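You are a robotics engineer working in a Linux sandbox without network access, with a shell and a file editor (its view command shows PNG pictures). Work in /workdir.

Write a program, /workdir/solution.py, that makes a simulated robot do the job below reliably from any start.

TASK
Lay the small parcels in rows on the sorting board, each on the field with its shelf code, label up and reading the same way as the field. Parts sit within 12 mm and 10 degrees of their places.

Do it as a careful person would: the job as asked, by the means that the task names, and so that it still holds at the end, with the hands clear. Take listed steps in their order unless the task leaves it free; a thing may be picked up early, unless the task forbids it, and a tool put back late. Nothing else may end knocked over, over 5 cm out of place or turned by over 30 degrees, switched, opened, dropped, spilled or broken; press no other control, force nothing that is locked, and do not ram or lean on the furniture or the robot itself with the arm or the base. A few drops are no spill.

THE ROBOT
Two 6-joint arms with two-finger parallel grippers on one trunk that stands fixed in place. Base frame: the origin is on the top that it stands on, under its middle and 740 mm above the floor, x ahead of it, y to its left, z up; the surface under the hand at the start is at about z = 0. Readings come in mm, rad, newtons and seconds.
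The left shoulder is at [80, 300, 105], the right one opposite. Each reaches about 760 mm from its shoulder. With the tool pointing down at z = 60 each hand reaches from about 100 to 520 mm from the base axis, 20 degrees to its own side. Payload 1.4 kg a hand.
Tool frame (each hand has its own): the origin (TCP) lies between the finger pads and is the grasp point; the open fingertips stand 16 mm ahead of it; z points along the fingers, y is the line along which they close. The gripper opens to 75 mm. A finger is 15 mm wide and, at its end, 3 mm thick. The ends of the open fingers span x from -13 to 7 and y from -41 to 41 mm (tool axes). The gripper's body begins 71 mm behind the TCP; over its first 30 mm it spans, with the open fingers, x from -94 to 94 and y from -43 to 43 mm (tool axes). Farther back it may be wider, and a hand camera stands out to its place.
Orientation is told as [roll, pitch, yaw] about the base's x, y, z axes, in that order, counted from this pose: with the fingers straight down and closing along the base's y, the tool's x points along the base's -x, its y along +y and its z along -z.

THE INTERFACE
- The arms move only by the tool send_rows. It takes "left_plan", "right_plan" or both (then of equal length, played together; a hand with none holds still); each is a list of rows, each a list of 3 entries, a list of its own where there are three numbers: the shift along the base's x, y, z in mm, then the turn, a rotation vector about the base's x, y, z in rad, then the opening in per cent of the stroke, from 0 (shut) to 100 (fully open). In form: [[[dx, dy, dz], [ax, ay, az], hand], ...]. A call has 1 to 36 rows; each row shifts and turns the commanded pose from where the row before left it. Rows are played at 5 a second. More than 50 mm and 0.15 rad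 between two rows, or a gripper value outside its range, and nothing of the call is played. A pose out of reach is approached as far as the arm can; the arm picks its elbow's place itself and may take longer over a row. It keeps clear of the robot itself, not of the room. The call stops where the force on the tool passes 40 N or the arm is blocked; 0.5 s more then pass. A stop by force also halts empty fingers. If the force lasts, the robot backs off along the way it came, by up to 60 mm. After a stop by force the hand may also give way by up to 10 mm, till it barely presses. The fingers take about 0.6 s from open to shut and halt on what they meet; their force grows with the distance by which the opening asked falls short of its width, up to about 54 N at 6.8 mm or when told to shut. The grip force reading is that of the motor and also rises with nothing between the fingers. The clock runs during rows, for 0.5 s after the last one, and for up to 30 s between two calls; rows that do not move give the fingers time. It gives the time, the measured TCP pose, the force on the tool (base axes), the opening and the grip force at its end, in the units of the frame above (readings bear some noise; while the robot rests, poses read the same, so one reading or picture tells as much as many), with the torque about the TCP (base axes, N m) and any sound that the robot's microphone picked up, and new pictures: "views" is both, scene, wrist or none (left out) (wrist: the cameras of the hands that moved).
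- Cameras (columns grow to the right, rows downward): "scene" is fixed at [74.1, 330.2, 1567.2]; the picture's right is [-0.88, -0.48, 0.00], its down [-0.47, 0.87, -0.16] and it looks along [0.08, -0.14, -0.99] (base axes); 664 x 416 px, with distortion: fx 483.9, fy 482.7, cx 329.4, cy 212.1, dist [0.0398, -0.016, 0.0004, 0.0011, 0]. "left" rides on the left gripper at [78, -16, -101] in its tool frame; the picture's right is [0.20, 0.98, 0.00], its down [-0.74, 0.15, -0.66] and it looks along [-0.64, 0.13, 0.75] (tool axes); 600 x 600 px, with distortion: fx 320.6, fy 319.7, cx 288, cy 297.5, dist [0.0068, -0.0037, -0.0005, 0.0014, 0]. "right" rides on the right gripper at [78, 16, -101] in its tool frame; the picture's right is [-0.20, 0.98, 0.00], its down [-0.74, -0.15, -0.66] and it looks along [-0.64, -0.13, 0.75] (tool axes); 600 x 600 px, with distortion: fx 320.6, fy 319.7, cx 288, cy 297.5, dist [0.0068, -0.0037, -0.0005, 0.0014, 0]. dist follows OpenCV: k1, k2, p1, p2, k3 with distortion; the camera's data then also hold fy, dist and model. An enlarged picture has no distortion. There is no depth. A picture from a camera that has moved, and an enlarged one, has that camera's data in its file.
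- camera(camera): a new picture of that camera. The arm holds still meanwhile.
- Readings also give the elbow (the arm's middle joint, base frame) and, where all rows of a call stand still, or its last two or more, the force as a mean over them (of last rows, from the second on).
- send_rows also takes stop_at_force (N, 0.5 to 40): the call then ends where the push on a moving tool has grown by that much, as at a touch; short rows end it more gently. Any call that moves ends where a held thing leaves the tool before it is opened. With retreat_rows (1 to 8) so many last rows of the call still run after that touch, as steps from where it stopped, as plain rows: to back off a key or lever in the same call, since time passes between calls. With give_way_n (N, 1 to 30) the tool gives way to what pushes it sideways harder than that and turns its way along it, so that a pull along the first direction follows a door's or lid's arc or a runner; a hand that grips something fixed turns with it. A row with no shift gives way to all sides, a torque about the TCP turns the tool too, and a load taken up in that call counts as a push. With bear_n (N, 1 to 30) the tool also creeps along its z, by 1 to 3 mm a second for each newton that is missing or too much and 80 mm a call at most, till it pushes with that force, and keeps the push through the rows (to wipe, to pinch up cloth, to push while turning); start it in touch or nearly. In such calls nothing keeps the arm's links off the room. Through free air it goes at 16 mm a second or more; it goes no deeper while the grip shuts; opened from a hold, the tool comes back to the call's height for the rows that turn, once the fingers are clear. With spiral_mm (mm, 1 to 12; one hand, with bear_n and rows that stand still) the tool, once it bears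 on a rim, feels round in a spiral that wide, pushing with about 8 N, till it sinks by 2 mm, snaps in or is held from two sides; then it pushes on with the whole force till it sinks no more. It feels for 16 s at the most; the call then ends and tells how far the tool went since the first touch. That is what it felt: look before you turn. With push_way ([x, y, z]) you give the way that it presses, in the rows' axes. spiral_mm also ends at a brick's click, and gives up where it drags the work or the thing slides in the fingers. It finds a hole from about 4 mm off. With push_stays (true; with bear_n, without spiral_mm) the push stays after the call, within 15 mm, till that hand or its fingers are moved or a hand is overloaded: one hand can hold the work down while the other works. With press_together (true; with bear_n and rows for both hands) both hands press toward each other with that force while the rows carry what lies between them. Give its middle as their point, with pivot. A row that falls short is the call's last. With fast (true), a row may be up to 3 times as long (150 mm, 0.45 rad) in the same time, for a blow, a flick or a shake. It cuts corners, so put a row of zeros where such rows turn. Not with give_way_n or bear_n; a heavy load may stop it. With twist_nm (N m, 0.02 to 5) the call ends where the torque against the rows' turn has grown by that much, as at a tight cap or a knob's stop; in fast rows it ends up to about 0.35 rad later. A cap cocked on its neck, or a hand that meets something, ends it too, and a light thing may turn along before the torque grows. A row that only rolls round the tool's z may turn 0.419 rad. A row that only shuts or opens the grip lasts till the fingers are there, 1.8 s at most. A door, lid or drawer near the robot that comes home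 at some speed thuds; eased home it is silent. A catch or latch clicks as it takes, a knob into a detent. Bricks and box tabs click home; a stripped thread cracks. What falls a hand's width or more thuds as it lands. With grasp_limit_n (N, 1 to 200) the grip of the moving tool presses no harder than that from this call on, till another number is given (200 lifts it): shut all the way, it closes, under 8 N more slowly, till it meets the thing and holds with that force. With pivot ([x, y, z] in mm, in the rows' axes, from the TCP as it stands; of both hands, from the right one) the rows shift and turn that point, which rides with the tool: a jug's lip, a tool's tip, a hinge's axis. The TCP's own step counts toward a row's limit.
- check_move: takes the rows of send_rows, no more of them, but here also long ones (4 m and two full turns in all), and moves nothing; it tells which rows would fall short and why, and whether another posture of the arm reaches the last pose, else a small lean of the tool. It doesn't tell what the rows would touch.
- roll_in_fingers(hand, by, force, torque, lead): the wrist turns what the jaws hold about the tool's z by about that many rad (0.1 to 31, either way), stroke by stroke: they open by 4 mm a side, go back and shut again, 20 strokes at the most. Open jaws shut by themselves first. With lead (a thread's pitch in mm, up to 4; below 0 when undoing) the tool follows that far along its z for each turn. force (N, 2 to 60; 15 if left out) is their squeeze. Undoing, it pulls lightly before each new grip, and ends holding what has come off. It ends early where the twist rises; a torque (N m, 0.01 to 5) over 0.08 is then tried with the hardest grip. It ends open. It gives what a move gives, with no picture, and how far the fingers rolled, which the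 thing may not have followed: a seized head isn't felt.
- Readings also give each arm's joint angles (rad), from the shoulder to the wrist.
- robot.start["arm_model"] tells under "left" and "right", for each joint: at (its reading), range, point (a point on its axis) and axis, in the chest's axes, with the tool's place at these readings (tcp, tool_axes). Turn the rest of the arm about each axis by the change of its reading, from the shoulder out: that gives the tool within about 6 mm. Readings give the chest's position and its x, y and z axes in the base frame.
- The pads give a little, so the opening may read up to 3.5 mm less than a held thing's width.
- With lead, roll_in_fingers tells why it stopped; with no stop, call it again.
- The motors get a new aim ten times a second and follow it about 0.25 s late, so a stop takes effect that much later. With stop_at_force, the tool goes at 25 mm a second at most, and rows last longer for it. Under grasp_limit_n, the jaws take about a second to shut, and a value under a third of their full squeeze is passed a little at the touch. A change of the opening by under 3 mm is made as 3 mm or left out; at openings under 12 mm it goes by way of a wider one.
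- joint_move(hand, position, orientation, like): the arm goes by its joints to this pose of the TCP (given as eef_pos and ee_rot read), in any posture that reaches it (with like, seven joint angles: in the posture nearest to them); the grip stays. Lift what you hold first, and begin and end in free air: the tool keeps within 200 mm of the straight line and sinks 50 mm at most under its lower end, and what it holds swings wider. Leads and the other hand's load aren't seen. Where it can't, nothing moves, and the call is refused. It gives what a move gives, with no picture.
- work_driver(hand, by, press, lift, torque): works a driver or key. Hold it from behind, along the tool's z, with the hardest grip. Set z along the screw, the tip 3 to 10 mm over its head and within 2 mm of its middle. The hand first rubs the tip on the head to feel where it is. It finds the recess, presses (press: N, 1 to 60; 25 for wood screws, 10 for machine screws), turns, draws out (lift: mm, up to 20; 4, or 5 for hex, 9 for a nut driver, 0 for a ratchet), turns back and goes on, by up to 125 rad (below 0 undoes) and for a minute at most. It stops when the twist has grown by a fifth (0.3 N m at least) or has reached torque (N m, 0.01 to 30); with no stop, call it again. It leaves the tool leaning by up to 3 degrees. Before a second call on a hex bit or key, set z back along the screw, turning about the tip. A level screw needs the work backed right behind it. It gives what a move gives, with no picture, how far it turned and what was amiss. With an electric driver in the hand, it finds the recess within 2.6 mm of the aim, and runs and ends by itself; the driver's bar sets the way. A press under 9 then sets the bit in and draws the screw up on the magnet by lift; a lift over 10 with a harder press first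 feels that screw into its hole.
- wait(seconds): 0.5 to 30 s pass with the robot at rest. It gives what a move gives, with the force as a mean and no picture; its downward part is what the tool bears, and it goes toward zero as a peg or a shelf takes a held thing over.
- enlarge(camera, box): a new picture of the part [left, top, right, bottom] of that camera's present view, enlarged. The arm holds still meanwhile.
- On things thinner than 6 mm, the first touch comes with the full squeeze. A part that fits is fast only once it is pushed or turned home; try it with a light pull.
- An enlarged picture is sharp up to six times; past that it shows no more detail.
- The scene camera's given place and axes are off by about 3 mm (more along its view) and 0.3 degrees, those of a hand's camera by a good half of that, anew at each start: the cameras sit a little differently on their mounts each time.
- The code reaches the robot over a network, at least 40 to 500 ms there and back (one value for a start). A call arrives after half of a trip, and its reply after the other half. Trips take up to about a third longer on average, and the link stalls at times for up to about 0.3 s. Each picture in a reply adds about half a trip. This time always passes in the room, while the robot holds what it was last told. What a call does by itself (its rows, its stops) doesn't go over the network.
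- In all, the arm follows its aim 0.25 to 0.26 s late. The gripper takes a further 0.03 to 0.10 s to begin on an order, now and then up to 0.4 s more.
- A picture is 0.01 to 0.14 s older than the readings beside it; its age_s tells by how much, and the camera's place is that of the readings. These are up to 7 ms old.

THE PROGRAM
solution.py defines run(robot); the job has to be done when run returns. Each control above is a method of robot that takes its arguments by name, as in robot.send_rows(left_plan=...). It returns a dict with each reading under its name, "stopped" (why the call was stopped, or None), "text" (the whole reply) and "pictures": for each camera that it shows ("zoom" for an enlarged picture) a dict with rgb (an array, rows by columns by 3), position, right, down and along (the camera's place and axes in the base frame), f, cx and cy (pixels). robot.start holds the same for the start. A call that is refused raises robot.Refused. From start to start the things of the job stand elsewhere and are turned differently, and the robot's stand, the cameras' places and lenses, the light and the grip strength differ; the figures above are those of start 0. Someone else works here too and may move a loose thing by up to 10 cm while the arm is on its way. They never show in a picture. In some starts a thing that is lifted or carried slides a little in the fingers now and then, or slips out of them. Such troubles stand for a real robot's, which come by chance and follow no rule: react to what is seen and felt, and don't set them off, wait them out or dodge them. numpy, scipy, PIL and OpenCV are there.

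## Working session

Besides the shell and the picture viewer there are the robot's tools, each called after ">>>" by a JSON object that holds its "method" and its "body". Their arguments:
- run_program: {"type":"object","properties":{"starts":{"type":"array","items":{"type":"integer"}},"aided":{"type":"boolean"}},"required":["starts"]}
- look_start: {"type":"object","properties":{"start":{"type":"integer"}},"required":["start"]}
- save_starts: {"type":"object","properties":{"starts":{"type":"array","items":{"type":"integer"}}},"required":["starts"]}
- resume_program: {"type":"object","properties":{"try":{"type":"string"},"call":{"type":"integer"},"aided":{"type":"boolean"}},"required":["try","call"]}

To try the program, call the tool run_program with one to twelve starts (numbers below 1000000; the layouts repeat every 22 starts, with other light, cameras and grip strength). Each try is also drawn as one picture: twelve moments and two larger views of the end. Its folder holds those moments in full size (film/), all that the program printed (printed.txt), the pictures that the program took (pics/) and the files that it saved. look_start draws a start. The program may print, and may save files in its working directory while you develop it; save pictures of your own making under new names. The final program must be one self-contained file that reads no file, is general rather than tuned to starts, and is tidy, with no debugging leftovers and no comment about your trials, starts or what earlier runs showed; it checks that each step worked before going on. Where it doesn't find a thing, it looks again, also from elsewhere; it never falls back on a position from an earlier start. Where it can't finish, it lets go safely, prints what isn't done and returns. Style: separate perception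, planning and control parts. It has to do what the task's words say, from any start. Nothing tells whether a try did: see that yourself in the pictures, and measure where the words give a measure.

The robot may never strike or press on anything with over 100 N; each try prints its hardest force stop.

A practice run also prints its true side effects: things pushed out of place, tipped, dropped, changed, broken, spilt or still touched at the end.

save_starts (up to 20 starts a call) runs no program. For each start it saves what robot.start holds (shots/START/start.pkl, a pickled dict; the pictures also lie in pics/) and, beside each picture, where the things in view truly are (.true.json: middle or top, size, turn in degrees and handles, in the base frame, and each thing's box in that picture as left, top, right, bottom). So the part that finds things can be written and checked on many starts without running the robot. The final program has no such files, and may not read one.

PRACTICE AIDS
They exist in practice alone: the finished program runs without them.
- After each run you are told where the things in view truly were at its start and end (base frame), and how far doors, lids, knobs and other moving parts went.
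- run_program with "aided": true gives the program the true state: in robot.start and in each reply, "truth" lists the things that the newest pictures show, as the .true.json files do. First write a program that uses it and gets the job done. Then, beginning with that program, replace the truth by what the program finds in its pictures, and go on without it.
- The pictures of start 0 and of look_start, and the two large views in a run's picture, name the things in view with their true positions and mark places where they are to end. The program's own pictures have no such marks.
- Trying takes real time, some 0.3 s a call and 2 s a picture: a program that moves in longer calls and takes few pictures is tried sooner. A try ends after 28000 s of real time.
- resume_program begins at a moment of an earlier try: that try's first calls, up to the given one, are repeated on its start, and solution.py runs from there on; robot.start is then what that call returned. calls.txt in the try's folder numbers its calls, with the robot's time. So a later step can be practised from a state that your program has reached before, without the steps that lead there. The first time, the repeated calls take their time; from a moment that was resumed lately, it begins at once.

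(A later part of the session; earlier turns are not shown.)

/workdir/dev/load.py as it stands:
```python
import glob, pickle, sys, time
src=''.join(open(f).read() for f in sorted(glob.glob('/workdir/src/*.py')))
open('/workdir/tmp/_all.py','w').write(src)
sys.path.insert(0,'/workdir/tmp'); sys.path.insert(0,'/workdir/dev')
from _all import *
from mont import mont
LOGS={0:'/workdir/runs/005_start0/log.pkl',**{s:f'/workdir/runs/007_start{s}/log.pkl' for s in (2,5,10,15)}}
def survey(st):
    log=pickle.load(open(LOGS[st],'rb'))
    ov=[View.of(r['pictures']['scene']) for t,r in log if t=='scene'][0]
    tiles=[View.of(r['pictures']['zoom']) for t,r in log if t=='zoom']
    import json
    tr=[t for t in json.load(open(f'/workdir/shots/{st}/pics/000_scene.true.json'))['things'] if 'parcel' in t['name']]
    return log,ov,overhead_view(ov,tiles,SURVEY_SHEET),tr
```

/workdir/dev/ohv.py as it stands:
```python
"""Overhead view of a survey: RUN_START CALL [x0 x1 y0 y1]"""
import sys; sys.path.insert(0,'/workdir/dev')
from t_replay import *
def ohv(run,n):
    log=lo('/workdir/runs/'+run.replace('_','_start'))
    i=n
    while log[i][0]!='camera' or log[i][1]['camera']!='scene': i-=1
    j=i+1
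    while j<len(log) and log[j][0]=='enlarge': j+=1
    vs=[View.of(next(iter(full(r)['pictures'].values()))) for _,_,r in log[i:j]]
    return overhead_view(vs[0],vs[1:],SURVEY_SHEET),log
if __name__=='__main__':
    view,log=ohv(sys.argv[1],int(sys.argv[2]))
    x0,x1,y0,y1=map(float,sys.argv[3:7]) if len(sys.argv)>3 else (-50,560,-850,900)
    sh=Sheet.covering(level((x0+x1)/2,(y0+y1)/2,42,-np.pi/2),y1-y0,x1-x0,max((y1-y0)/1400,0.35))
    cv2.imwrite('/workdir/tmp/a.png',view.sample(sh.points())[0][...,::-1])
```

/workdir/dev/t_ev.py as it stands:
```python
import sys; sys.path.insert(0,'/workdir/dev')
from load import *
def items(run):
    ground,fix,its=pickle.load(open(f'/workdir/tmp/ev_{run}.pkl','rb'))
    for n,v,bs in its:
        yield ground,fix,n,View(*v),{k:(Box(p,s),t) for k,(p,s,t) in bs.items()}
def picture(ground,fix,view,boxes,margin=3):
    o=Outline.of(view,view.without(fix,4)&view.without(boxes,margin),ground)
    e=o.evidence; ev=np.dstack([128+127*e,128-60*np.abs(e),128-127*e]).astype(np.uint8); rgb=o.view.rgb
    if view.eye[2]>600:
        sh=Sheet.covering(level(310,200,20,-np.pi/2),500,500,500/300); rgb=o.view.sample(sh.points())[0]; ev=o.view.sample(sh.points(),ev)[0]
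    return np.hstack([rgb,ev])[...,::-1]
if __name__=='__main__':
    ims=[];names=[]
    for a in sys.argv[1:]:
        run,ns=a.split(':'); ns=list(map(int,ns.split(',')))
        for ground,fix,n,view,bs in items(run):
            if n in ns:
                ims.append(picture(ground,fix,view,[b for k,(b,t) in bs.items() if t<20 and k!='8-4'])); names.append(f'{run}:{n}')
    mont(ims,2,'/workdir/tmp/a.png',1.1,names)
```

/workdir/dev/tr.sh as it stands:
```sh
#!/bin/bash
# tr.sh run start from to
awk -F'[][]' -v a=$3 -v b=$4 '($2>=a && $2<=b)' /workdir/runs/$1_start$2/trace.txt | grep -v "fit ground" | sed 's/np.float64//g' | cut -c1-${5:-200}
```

```bash
cd /workdir; for s in 49 60 62; do echo "== $s"; grep "MOVE\|SETBACK\|INSPECT\|SWEEP\|FLIPPED\|examine None\|survey\|  held.*tip" runs/017_start$s/trace.txt | sed 's/np.float64//g' | grep -v "MOVE [0-9]" | cut -c1-175; done
```

```text
== 49
[14] survey 11
[26] survey 12
[26] INSPECT None (254.7,491.2,50.8 y75.6 t0.0) sideways 
[31]   examine None -> ('(254.1,492.2,51.5 y75.3 t0.0)', [49.5, 110.0, 51.5], False) true 11-2 [250.0, 485.0, 27.0] y-146.0 t90
[31] FLIPPED
[31] MOVE None tip left tip from (254.1,492.2,51.5 y75.3 t0.0) to (338.4,105.0,52.1 y0.0 t60.2) grasp (0.0,0.0,-13.0 y0.0 t0.0) cost 5.2 real 77
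[33]   examine None -> ('(254.4,490.3,51.5 y75.4 t0.0)', [48.8, 109.6, 51.5], False) true 11-2 [250.0, 485.0, 27.0] y-146.0 t90
[36]   held (-0.9,0.0,-13.0 y90.0 t0.5) [ 45.1 109.6  51.5] tip to (338.2,105.0,51.8 y0.0 t60.2)
[43] INSPECT None (346.5,106.0,50.1 y0.0 t0.0) top 
[45]   examine None -> ('(336.2,105.3,50.9 y-5.5 t0.0)', [56.4, 108.6, 45.9], False) true 11-2 [334.0, 99.0, 28.0] y173.0 t180
[45] MOVE None tip left tip from (336.2,105.3,50.9 y-5.5 t0.0) to (336.8,105.0,52.6 y0.0 t66.9) grasp (0.0,0.0,-12.9 y0.0 t0.0) cost 5.2 real 121
[47]   examine None -> ('(336.0,105.3,51.3 y-5.1 t0.0)', [58.0, 108.7, 46.3], False) true 11-2 [334.0, 99.0, 28.0] y173.0 t180
[50]   held (-0.4,0.0,-11.2 y90.0 t0.1) [ 54.3 108.7  46.3] tip to (336.5,105.0,53.2 y0.0 t67.4)
[57] INSPECT None (347.1,102.4,59.3 y-0.1 t0.0) top 
[59]   examine None -> ('(328.5,104.8,59.7 y-6.7 t0.0)', [47.7, 108.6, 54.7], False) true 11-2 [326.0, 99.0, 32.0] y157.0 t90
[59] MOVE None tip left tip from (328.5,104.8,59.7 y-6.7 t0.0) to (336.8,105.0,52.9 y0.0 t60.2) grasp (0.0,0.0,-13.0 y0.0 t0.0) cost 5.2 real 159
[61]   examine None -> ('(328.2,105.1,59.9 y-5.3 t0.0)', [49.7, 107.9, 54.9], False) true 11-2 [326.0, 99.0, 32.0] y157.0 t90
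[64]   held (0.2,0.0,-13.9 y90.0 t0.1) [ 45.7 107.9  54.9] tip to (337.2,105.0,53.9 y0.0 t60.2)
[71] INSPECT None (345.9,106.9,50.7 y-0.0 t0.0) top 
[73]   examine None -> ('(338.4,104.8,50.7 y-6.0 t0.0)', [44.9, 109.2, 45.7], [(30, '11-2'), (23, '11-1')]) true 11-2 [333.0, 99.0, 28.0] y-5.0 t0
[73] INSPECT None (432.9,-56.6,48.4 y105.7 t0.0) sideways 
[75]   examine None -> ('(444.9,-57.5,49.2 y104.1 t0.0)', [36.9, 100.7, 49.2], False) true 8-4 [428.0, -61.0, 27.0] y-122.0 t90
[75] FLIPPED
[75] MOVE None tip right tip from (444.9,-57.5,49.2 y-75.9 t0.0) to (336.1,245.0,45.5 y0.0 t60.2) grasp (0.0,0.0,-13.0 y90.0 t20.0) cost 7.6 real 199
[81]   examine None -> ('(440.8,-54.0,50.1 y-75.0 t0.0)', [37.7, 104.4, 50.1], False) true 8-4 [428.0, -61.0, 27.0] y-122.0 t90
[85]   held (-4.7,0.0,-14.0 y-90.0 t19.9) [ 36.1 104.4  50.1] tip to (336.0,245.0,46.3 y0.0 t60.2)
[92] INSPECT None (345.1,245.2,41.1 y0.1 t0.0) top 
[97]   examine None -> ('(337.1,225.3,41.1 y7.2 t0.0)', [48.8, 104.9, 36.1], False) true 8-4 [332.0, 226.0, 23.0] y9.0 t180
[97] MOVE None tip left tip from (337.1,225.3,41.1 y7.2 t0.0) to (380.0,-27.8,40.0 y-90.0 t69.6) grasp (0.0,0.0,-3.1 y0.0 t0.0) cost 5.8 real 267
[99]   examine None -> ('(337.8,224.9,41.3 y8.4 t0.0)', [48.3, 105.5, 36.3], False) true 8-4 [332.0, 226.0, 23.0] y9.0 t180
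[102]   held (-0.4,0.0,-5.6 y-90.0 t0.0) [ 54.  105.5  36.3] tip to (380.0,-27.8,39.8 y-90.0 t69.1)
[109] INSPECT None (378.5,-34.5,54.0 y-90.2 t0.0) top 
[111]   examine None -> ('(387.0,-81.9,54.7 y-91.2 t0.0)', [45.1, 103.1, 54.7], False) true 8-4 [383.0, -88.0, 18.0] y-90.0 t180
[111] MOVE None tip left tip from (387.0,-81.9,54.7 y-91.2 t0.0) to (316.3,-98.7,46.8 y-135.0 t60.2) grasp (0.0,0.0,-13.0 y90.0 t20.0) cost 7.3 real 312
[113]   examine None -> ('(373.6,-85.6,54.4 y-89.6 t0.0)', [46.3, 98.9, 54.4], False) true 8-4 [383.0, -88.0, 18.0] y-90.0 t180
[116] SETBACK the fingers didn't close on the parcel
[130] survey 12
[130] INSPECT None (74.9,533.7,49.5 y166.8 t0.0) sideways 
[132]   examine None -> ('(79.5,535.4,47.0 y169.5 t0.0)', [47.0, 94.1, 47.0], False) true 11-1 [72.0, 531.0, 17.0] y-11.0 t0
[132] MOVE None clear left clear from (79.5,535.4,47.0 y169.5 t0.0) to (345.0,-35.0,47.0 y90.0 t0.0) grasp (0.0,0.0,-13.0 y0.0 t0.0) cost 5.3 real 366
[134]   examine None -> ('(77.2,529.7,47.0 y-11.3 t0.0)', [43.1, 91.2, 47.0], [(25, '11-1'), (23, '11-4')]) true 11-1 [72.0, 531.0, 17.0] y-11.0 t0
[136]   examine None -> ('(76.4,537.5,29.6 y-11.2 t0.0)', [47.7, 100.9, 29.6], [(27, '11-1'), (24, '11-4')]) true 11-1 [72.0, 531.0, 17.0] y-11.0 t0
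[136] INSPECT None (461.6,-66.9,48.8 y89.7 t0.0) sideways 
[139]   examine None -> ('(457.0,-62.8,48.0 y91.7 t0.0)', [49.6, 99.6, 48.0], False) true 8-4 [454.0, -73.0, 18.0] y-90.0 t180
[139] MOVE None tip right tip from (457.0,-62.8,48.0 y-88.3 t0.0) to (338.3,245.0,50.4 y0.0 t62.0) grasp (0.0,0.0,-13.0 y90.0 t20.0) cost 7.5 real 390
[142]   examine None -> ('(456.9,-67.2,47.9 y-91.4 t0.0)', [50.1, 100.4, 47.9], False) true 8-4 [454.0, -73.0, 18.0] y-90.0 t180
[146]   held (-5.8,0.0,-14.4 y-90.0 t20.1) [ 54.  100.4  47.9] tip to (338.2,245.0,50.6 y0.0 t62.3)
[153] INSPECT None (345.1,244.2,59.0 y-0.1 t0.0) top 
[158]   examine None -> None true 8-4 [345.0, 237.0, 32.0] y2.0 t90
[158] SETBACK a parcel isn't where it was expected
[170] survey 12
[170] INSPECT None (342.4,238.9,55.0 y0.4 t0.0) sideways 
[172]   examine None -> ('(342.3,243.2,54.6 y0.7 t0.0)', [38.0, 96.4, 49.6], False) true 8-4 [345.0, 237.0, 32.0] y2.0 t90
[172] MOVE None tip left tip from (342.3,243.2,54.6 y0.7 t0.0) to (380.0,-26.2,41.1 y-90.0 t60.2) grasp (0.0,0.0,-13.0 y0.0 t0.0) cost 5.1 real 485
[174]   examine None -> ('(349.4,239.0,54.7 y-3.0 t0.0)', [35.3, 98.5, 49.7], False) true 8-4 [345.0, 237.0, 32.0] y2.0 t90
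[177]   held (0.7,0.0,-14.9 y-90.0 t0.1) [36.1 98.5 49.7] tip to (380.0,-25.5,40.0 y-90.0 t60.2)
[184] INSPECT None (381.0,-36.1,36.1 y-90.4 t0.0) top 
[186]   examine None -> ('(380.6,-28.2,36.1 y98.6 t0.0)', [55.8, 103.3, 36.1], [(40, '8-4'), (35, '11-4')]) true 8-4 [379.0, -33.0, 18.0] y99.0 t0
[199] survey 12
== 60
[14] survey 12
[14] INSPECT None (199.6,210.6,51.5 y67.8 t0.0) sideways 
[18]   examine None -> ('(199.4,207.9,52.5 y67.9 t0.0)', [50.6, 110.6, 52.5], False) true 11-2 [200.0, 204.0, 27.0] y97.0 t90
[18] FLIPPED
[18] MOVE None tip left tip from (199.4,207.9,52.5 y67.9 t0.0) to (338.3,0.0,53.0 y0.0 t60.2) grasp (0.0,0.0,-13.0 y-90.0 t10.0) cost 5.2 real 49
[20]   examine None -> ('(200.7,208.3,52.1 y67.4 t0.0)', [49.3, 109.5, 52.1], False) true 11-2 [200.0, 204.0, 27.0] y97.0 t90
[23]   held (0.9,0.0,-11.7 y90.0 t10.1) [ 45.3 109.5  52.1] tip to (338.1,0.0,52.3 y0.0 t60.2)
[30] INSPECT None (346.9,-0.2,50.3 y0.0 t0.0) top 
[32]   examine None -> ('(339.8,3.8,51.4 y1.6 t0.0)', [55.2, 111.5, 46.4], False) true 11-2 [341.0, -1.0, 28.0] y-179.0 t180
[32] MOVE None tip left tip from (339.8,3.8,51.4 y1.6 t0.0) to (337.0,0.0,52.2 y0.0 t66.0) grasp (0.0,0.0,-13.0 y0.0 t0.0) cost 4.9 real 88
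[34]   examine None -> ('(339.9,2.9,51.8 y1.4 t0.0)', [56.2, 112.7, 46.8], False) true 11-2 [341.0, -1.0, 28.0] y-179.0 t180
[37]   held (-0.3,0.0,-12.8 y90.0 t0.1) [ 54.1 112.7  46.8] tip to (336.9,0.0,52.6 y0.0 t66.3)
[44] INSPECT None (347.5,-2.6,59.1 y-0.0 t0.0) top 
[46]   examine None -> ('(333.2,-4.1,59.5 y-5.5 t0.0)', [47.6, 113.0, 54.5], False) true 11-2 [334.0, -7.0, 32.0] y-6.0 t90
[46] MOVE None tip left tip from (333.2,-4.1,59.5 y-5.5 t0.0) to (336.8,0.0,52.8 y0.0 t60.2) grasp (0.0,0.0,-13.0 y0.0 t0.0) cost 4.9 real 124
[48]   examine None -> ('(333.3,-4.3,59.4 y-5.3 t0.0)', [47.7, 111.9, 54.4], False) true 11-2 [334.0, -7.0, 32.0] y-6.0 t90
[52]   held (-1.5,0.0,-16.5 y90.0 t0.2) [ 45.3 111.9  54.4] tip to (336.9,0.0,52.8 y0.0 t60.2)
[59] INSPECT None (344.3,-0.9,50.3 y0.2 t0.0) top 
[61]   examine None -> ('(335.7,0.2,50.3 y3.2 t0.0)', [54.7, 109.8, 45.3], [(43, '11-2'), (35, '11-1')]) true 11-2 [336.0, -2.0, 28.0] y4.0 t0
[61] INSPECT None (339.0,-317.6,49.2 y96.6 t0.0) sideways 
[66]   examine None -> ('(338.7,-319.0,50.3 y97.3 t0.0)', [40.6, 101.9, 50.3], False) true 8-4 [341.0, -319.0, 27.0] y-180.0 t90
[66] FLIPPED
[66] MOVE None tip right tip from (338.7,-319.0,50.3 y-82.7 t0.0) to (336.6,-140.0,47.6 y0.0 t60.2) grasp (0.0,0.0,-13.0 y0.0 t0.0) cost 5.5 real 180
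[68]   examine None -> ('(341.1,-318.1,50.3 y-83.0 t0.0)', [39.2, 102.9, 50.3], False) true 8-4 [341.0, -319.0, 27.0] y-180.0 t90
[71]   held (-0.4,0.0,-14.8 y-90.0 t0.2) [ 36.1 102.9  50.3] tip to (336.2,-140.0,47.0 y0.0 t60.2)
[78] INSPECT None (347.1,-140.7,41.1 y0.2 t0.0) top 
[80]   examine None -> ('(334.1,-142.2,41.1 y-0.8 t0.0)', [48.1, 102.2, 36.1], False) true 8-4 [337.0, -143.0, 23.0] y0.0 t180
[80] MOVE None tip right tip from (334.1,-142.2,41.1 y-0.8 t0.0) to (337.9,-140.0,44.7 y0.0 t69.1) grasp (0.0,0.0,-3.1 y0.0 t0.0) cost 5.6 real 215
[82]   examine None -> ('(333.5,-144.2,40.6 y-2.0 t0.0)', [46.3, 100.0, 35.6], False) true 8-4 [337.0, -143.0, 23.0] y0.0 t180
[85]   held (0.6,0.0,-3.4 y-90.0 t0.1) [ 54.5 100.   35.6] tip to (338.2,-140.0,43.7 y0.0 t68.5)
[93] INSPECT None (344.8,-137.9,59.5 y-0.4 t0.0) top 
[95]   examine None -> None true 8-4 [337.0, -138.0, 32.0] y1.0 t90
[95] SETBACK a parcel isn't where it was expected
[107] survey 12
[107] INSPECT None (339.7,-129.7,55.1 y2.1 t0.0) sideways 
[109]   examine None -> ('(331.7,-125.3,55.3 y1.8 t0.0)', [33.4, 113.8, 50.3], False) true 8-4 [337.0, -138.0, 32.0] y1.0 t90
[109] MOVE None tip right tip from (331.7,-125.3,55.3 y1.8 t0.0) to (334.8,-140.0,44.5 y0.0 t60.2) grasp (0.0,0.0,-13.0 y0.0 t0.0) cost 5.5 real 286
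[111]   examine None -> None true 8-4 [337.0, -138.0, 32.0] y1.0 t90
[111] SETBACK a parcel isn't where it was expected
[124] survey 12
[263] INSPECT None (339.6,-129.5,55.1 y2.2 t0.0) sideways 
[265]   examine None -> ('(330.5,-129.6,55.2 y3.2 t0.0)', [32.7, 113.3, 50.2], False) true 8-4 [337.0, -138.0, 32.0] y1.0 t90
[265] MOVE None tip right tip from (330.5,-129.6,55.2 y3.2 t0.0) to (240.0,304.7,39.2 y90.0 t60.2) grasp (0.0,0.0,-13.0 y-90.0 t10.0) cost 7.7 real 673
[268]   examine None -> ('(337.3,-134.4,55.3 y5.0 t0.0)', [33.3, 114.7, 50.3], False) true 8-4 [337.0, -138.0, 32.0] y1.0 t90
[271]   held (3.0,0.0,-14.0 y90.0 t10.0) [ 36.1 114.7  50.3] tip to (240.0,304.8,39.5 y90.0 t60.2)
[278] INSPECT None (238.8,315.3,36.1 y90.1 t0.0) top 
[283]   examine None -> ('(241.2,308.1,36.1 y-87.6 t0.0)', [55.7, 103.7, 36.1], [(47, '8-4'), (39, '11-4')]) true 8-4 [240.0, 304.0, 18.0] y-87.0 t0
[295] survey 12
== 62
[14] survey 12
[14] INSPECT None (190.5,150.3,47.8 y91.4 t0.0) sideways 
[18]   examine None -> ('(192.1,147.8,49.3 y89.1 t0.0)', [52.9, 107.7, 49.3], False) true 11-2 [190.0, 149.0, 27.0] y-42.0 t90
[18] FLIPPED
[18] MOVE None tip left tip from (192.1,147.8,49.3 y89.1 t0.0) to (337.7,0.0,51.7 y0.0 t63.1) grasp (0.0,0.0,-13.0 y0.0 t0.0) cost 4.7 real 61
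[20]   examine None -> ('(191.3,149.0,49.3 y90.7 t0.0)', [50.0, 109.2, 49.3], False) true 11-2 [190.0, 149.0, 27.0] y-42.0 t90
[23]   held (-2.1,0.0,-13.3 y90.0 t0.5) [ 45.1 109.2  49.3] tip to (338.3,0.0,50.7 y0.0 t61.4)
[30] INSPECT None (347.5,-1.1,50.1 y0.2 t0.0) top 
[32]   examine None -> ('(336.3,2.3,50.8 y-0.6 t0.0)', [54.8, 109.2, 45.8], False) true 11-2 [333.0, 2.0, 30.0] y-179.0 t175
[32] MOVE None tip left tip from (336.3,2.3,50.8 y-0.6 t0.0) to (337.1,0.0,51.9 y0.0 t66.1) grasp (0.0,0.0,-12.8 y0.0 t0.0) cost 4.9 real 112
[34]   examine None -> ('(336.0,5.1,51.6 y0.0 t0.0)', [55.9, 111.1, 46.6], False) true 11-2 [333.0, 2.0, 30.0] y-179.0 t175
[37]   held (1.3,0.0,-15.7 y90.0 t0.0) [ 54.1 111.1  46.6] tip to (336.9,0.0,52.5 y0.0 t66.2)
[44] INSPECT None (345.3,-0.1,59.1 y-0.2 t0.0) top 
[46]   examine None -> ('(334.7,-2.3,59.1 y0.8 t0.0)', [47.1, 110.5, 54.1], False) true 11-2 [334.0, -2.0, 32.0] y2.0 t90
[46] MOVE None tip left tip from (334.7,-2.3,59.1 y0.8 t0.0) to (336.8,0.0,52.3 y0.0 t60.2) grasp (0.0,0.0,-13.0 y0.0 t0.0) cost 4.9 real 157
[48]   examine None -> ('(334.4,-0.0,59.5 y2.1 t0.0)', [47.5, 111.3, 54.5], False) true 11-2 [334.0, -2.0, 32.0] y2.0 t90
[51]   held (-0.4,0.0,-16.2 y90.0 t0.2) [ 45.1 111.3  54.5] tip to (336.8,0.0,52.7 y0.0 t60.2)
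[58] INSPECT None (345.3,1.1,50.1 y-0.2 t0.0) top 
[60]   examine None -> ('(339.0,-0.3,50.1 y1.1 t0.0)', [54.3, 109.2, 45.1], [(43, '11-2'), (35, '11-1')]) true 11-2 [339.0, 1.0, 28.0] y1.0 t0
[60] INSPECT None (407.9,-414.0,51.8 y109.8 t0.0) sideways 
[65]   examine None -> ('(408.7,-414.0,52.2 y109.1 t0.0)', [37.4, 101.0, 52.2], False) true 8-4 [407.0, -413.0, 27.0] y-180.0 t90
[65] FLIPPED
[65] MOVE None tip right tip from (408.7,-414.0,52.2 y-70.9 t0.0) to (335.1,-140.0,47.2 y0.0 t60.2) grasp (0.0,0.0,-13.0 y0.0 t0.0) cost 5.5 real 215
[67]   examine None -> ('(409.4,-412.9,52.4 y-70.0 t0.0)', [37.2, 101.6, 52.4], False) true 8-4 [407.0, -413.0, 27.0] y-180.0 t90
[71]   held (-0.1,0.0,-14.6 y-90.0 t0.1) [ 36.1 101.6  52.4] tip to (335.0,-140.0,47.2 y0.0 t60.2)
[78] INSPECT None (345.5,-139.6,41.1 y0.4 t0.0) top 
[80]   examine None -> None true 8-4 [355.0, -140.0, 32.0] y0.0 t158
[80] SETBACK a parcel isn't where it was expected
[92] survey 12
[92] INSPECT None (338.2,-135.2,55.0 y-4.5 t0.0) sideways 
[94]   examine None -> ('(327.9,-127.2,54.1 y-2.7 t0.0)', [41.4, 108.4, 49.1], False) true 8-4 [355.0, -140.0, 32.0] y0.0 t158
[94] MOVE None tip right tip from (327.9,-127.2,54.1 y-2.7 t0.0) to (337.2,-140.0,47.4 y0.0 t60.2) grasp (0.0,0.0,-13.0 y0.0 t0.0) cost 5.4 real 293
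[96]   examine None -> ('(333.9,-136.6,54.6 y-0.3 t0.0)', [42.9, 108.6, 49.6], False) true 8-4 [355.0, -140.0, 32.0] y0.0 t158
[99] SETBACK the fingers didn't close on the parcel
[113] survey 12
[315] INSPECT None (335.2,-135.1,56.3 y0.2 t0.0) sideways 
[317]   examine None -> ('(321.9,-150.6,55.4 y-6.3 t0.0)', [48.3, 106.7, 50.4], False) true 8-4 [335.0, -140.0, 23.0] y-1.0 t180
[317] MOVE None tip right tip from (321.9,-150.6,55.4 y-6.3 t0.0) to (338.5,245.0,46.0 y0.0 t60.2) grasp (0.0,0.0,-13.0 y90.0 t20.0) cost 8.2 real 901
[319]   examine None -> ('(329.1,-162.9,54.8 y-0.1 t0.0)', [46.8, 106.2, 49.8], False) true 8-4 [335.0, -140.0, 23.0] y-1.0 t180
[321]   examine None -> ('(338.9,-140.6,54.9 y4.4 t0.0)', [47.6, 107.7, 49.9], False) true 8-4 [335.0, -140.0, 23.0] y-1.0 t180
[324]   held (-0.6,0.0,-14.8 y90.0 t0.0) [ 54.7 107.7  49.9] tip to (209.6,205.4,45.5 y135.0 t60.2)
[332] INSPECT None (205.8,211.3,54.7 y135.5 t0.0) top 
[336]   examine None -> ('(204.6,212.9,53.2 y133.7 t0.0)', [42.9, 105.2, 53.2], False) true 8-4 [202.0, 211.0, 27.0] y135.0 t90
[336] MOVE None tip left tip from (204.6,212.9,53.2 y133.7 t0.0) to (310.0,183.9,45.1 y-90.0 t60.2) grasp (0.0,0.0,-13.0 y0.0 t0.0) cost 6.2 real 960
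[338]   examine None -> ('(203.1,211.0,52.3 y131.8 t0.0)', [38.6, 103.0, 52.3], False) true 8-4 [202.0, 211.0, 27.0] y135.0 t90
[341]   held (0.5,0.0,-13.7 y-90.0 t0.0) [ 36.1 103.   52.3] tip to (310.0,184.6,42.8 y-90.0 t60.2)
[348] INSPECT None (309.3,174.5,36.1 y-89.6 t0.0) top 
[350]   examine None -> ('(311.0,184.0,36.1 y96.7 t0.0)', [55.5, 102.7, 36.1], [(46, '8-4'), (38, '11-4')]) true 8-4 [310.0, 183.0, 18.0] y97.0 t0
[362] survey 12
```

```bash
cd /workdir; dev/tr.sh 017 49 111 118 180; dev/tr.sh 017 62 94 100 180 | grep -v located; (python3 dev/mk_ev.py 017_49 017_57 017_58 > tmp/l1.txt 2>&1 &) ; python3 dev/mk_ev.py 017_60 017_62 017_59; cat tmp/l1.txt;  python3 dev/t_ev.py 017_49:111,113,158 017_60:95,109,111 017_62:80,94,96,317
```

```text
[111]    located l (379.8,-34.0,121.4 y-100.9 t8.3) miss [-0.7 -0.9 -1.8] [ 0.7 -0.3  0.2]
[111]      outline [  8.5 -47.4   0.7] [ 0.  0. -1.] [ 45.1 103.1  54.7] support [0.81 0.99]
[111]   print share 0.0
[111]   examine None -> ('(387.0,-81.9,54.7 y-91.2 t0.0)', [45.1, 103.1, 54.7], False) true 8-4 [383.0, -88.0, 18.0] y-90.0 t180
[111] MOVE None tip left tip from (387.0,-81.9,54.7 y-91.2 t0.0) to (316.3,-98.7,46.8 y-135.0 t60.2) grasp (0.0,0.0,-13.0 y90.0 t20.0) cost 7.3 real 312
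[112]    rows l 7 t=228.6 F [1.8, -2.0, 1.0] w 74.6 0.0  
[112]    -> (387.0,-81.9,118.6 y-22.2 t24.4) err [-0.  -0.3 -0.7] [-0.1  0.3  1.2]
[113]    located l (386.5,-83.6,117.5 y-20.9 t24.2) miss [-0.5 -1.4 -0.4] [ 0.1 -0.   0.3]
[113]      outline [-13.4  -3.7  -0.3] [0.  0.  1.6] [46.3 98.9 54.4] support [0.66 0.77]
[113]   print share 0.0
[113]   examine None -> ('(373.6,-85.6,54.4 y-89.6 t0.0)', [46.3, 98.9, 54.4], False) true 8-4 [383.0, -88.0, 18.0] y-90.0 t180
[114]    rows l 5 t=231.8 F [-0.3, 0.2, 0.7] w 66.7 0.1  
[114]    -> (373.6,-85.6,81.4 y-8.0 t21.3) err [-0.6 -0.   4.8] [ 0.  -0.6 -0.8]
[114]    sight (373.6,-85.6,54.4 y-89.6 t0.0) true 8-4 [454.0, -73.0, 18.0] y-90.0 t180
[115]    rows l 10 t=234.5 F [0.6, 0.0, 0.9] w 66.7 0.1  
[115]    -> (373.6,-85.6,41.4 y0.4 t20.0) err [-0.1 -0.6 -2.7] [0.4 0.2 0.2]
[115]    sight (373.6,-85.6,54.4 y-89.6 t0.0) true 8-4 [454.0, -73.0, 18.0] y-90.0 t180
[116]    rows l 1 t=237.8 F [5.4, -6.9, 2.2] w 0.0 0.0  
[116] SETBACK the fingers didn't close on the parcel
[117]    rows l 1 t=238.8 F [0.3, -0.6, -0.1] w 20.1 0.0  
[118]    rows l 6 t=240.7 F [0.7, -0.1, -1.4] w 20.1 0.1  
[118]    -> (373.7,-86.6,118.5 y-20.2 t23.7) err [ 0.2 -0.6 -6.8] [ 0.3  0.2 -0.1]
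[94]      outline [-10.3   8.   -0.9] [0.  0.  1.8] [ 41.4 108.4  49.1] support [0.46 0.84]
[94]   print share 0.0
[94]   examine None -> ('(327.9,-127.2,54.1 y-2.7 t0.0)', [41.4, 108.4, 49.1], False) true 8-4 [355.0, -140.0, 32.0] y0.0 t158
[94]   print share 0.009264426833351937
[94] MOVE None tip right tip from (327.9,-127.2,54.1 y-2.7 t0.0) to (337.2,-140.0,47.4 y0.0 t60.2) grasp (0.0,0.0,-13.0 y0.0 t0.0) cost 5.4 real 293
[95]    rows r 16 t=207.2 F [-0.2, -1.5, -0.1] w 74.4 0.1  
[95]    -> (327.9,-127.2,114.0 y0.0 t0.0) err [-0.7 -3.2  1.2] [ 0.  -0.3 -0.2]
[96]      outline [ 6.  -9.4  0.5] [0.  0.  2.4] [ 42.9 108.6  49.6] support [0.5  0.95]
[96]   print share 0.0
[96]   examine None -> ('(333.9,-136.6,54.6 y-0.3 t0.0)', [42.9, 108.6, 49.6], False) true 8-4 [355.0, -140.0, 32.0] y0.0 t158
[97]    rows r 4 t=209.8 F [0.0, -0.4, 0.8] w 62.6 0.1  
[97]    -> (333.9,-136.6,81.6 y0.0 t0.0) err [-0.4  2.8  2.5] [-0.1 -0.3  0.2]
[97]    sight (333.9,-136.6,54.6 y-0.3 t0.0) true 8-4 [355.0, -140.0, 32.0] y0.0 t158
[98]    rows r 10 t=212.4 F [-0.3, 0.9, 0.1] w 62.6 0.0  
[98]    -> (333.9,-136.6,41.6 y0.0 t0.0) err [ 0.2 -1.  -1.3] [0.1 0.  0.1]
[98]    sight (333.9,-136.6,54.6 y-0.3 t0.0) true 8-4 [355.0, -140.0, 32.0] y0.0 t158
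[99]    rows r 1 t=213.6 F [-0.2, 1.0, 0.0] w 53.6 31.8  
[99] SETBACK the fingers didn't close on the parcel
[100]    rows r 1 t=214.5 F [0.4, -0.3, 0.7] w 63.5 0.1  
017_60 23
017_62 28
017_59 15
Traceback (most recent call last):
  File "/workdir/dev/mk_ev.py", line 34, in <module>
    for run in sys.argv[1:]: make(run,5)
                             ~~~~^^^^^^^
  File "/workdir/dev/mk_ev.py", line 12, in make
    log,job=first_scene(run); sc=job.scene
            ~~~~~~~~~~~^^^^^
  File "/workdir/dev/t_replay.py", line 6, in first_scene
    log=lo('/workdir/runs/'+run.replace('_','_start')); job=Job(Fake(log)); job.survey(); return log,job
                                                            ^^^
NameError: name 'Job' is not definedTraceback (most recent call last):
  File "/workdir/dev/t_ev.py", line 17, in <module>
    for ground,fix,n,view,bs in items(run):
                                ~~~~~^^^^^
  File "/workdir/dev/t_ev.py", line 4, in items
    ground,fix,its=pickle.load(open(f'/workdir/tmp/ev_{run}.pkl','rb'))
                               ~~~~^^^^^^^^^^^^^^^^^^^^^^^^^^^^^^^^^^^
FileNotFoundError: [Errno 2] No such file or directory: '/workdir/tmp/ev_017_49.pkl'
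```

View /workdir/tmp/a.png

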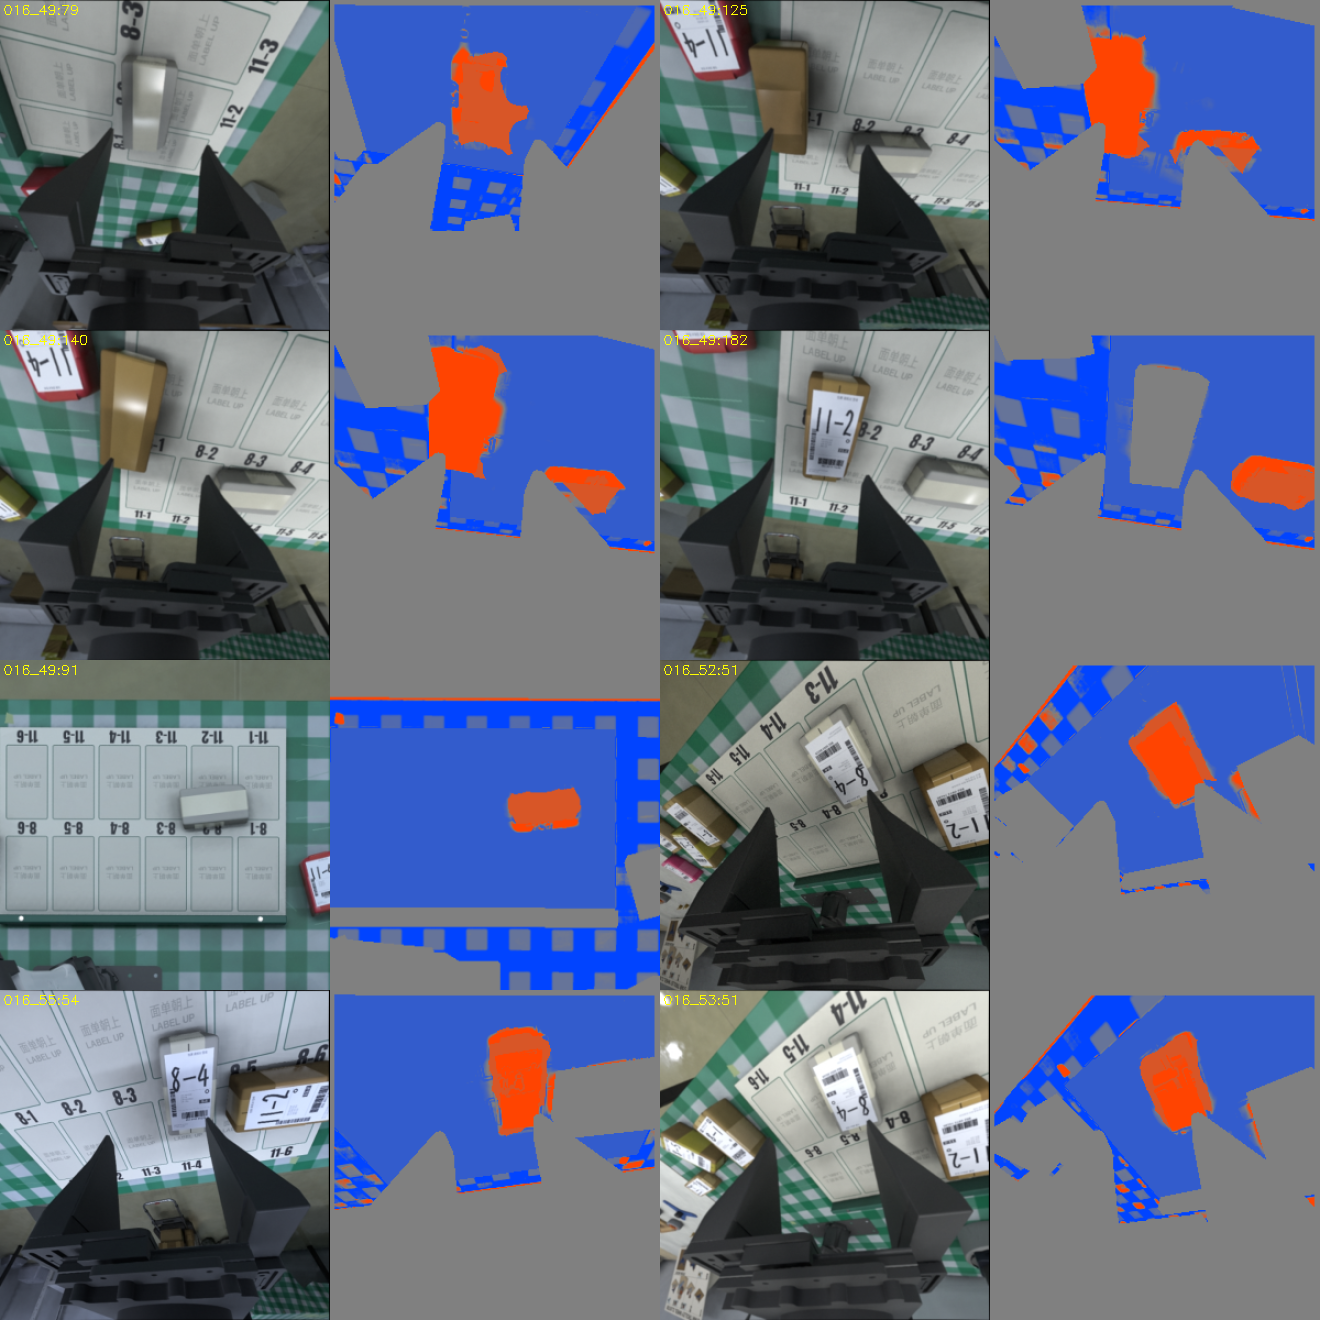

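```bash
cd /workdir && ls && cat dev/build.sh && wc -l src/*.py && dev/build.sh && wc -l solution.py && tail -5 solution.py
```

```text
dev
pics
runs
shots
solution.py
src
start0
tmp
#!/bin/bash
cd /workdir
if [ "$1" = final ]; then cat src/*.py > solution.py; else cat src/*.py dev/debug.py > solution.py; fi
python3 -c "import ast;ast.parse(open('solution.py').read())" && wc -l solution.py
   122 src/00_geometry.py
   167 src/05_robot.py
   281 src/10_views.py
   177 src/20_table.py
   136 src/25_reading.py
   134 src/30_labels.py
   138 src/35_outlines.py
   303 src/40_scene.py
   320 src/50_planning.py
   124 src/60_control.py
   326 src/70_job.py
  2228 total
2306 solution.py
2306 solution.py
    try:
        _run(_Recorder(robot))
    except BaseException:
        _log(_traceback.format_exc()); raise
    _log("END real %.0f cpu %.0f" % (_time.time() - _T0, _time.process_time()))
```

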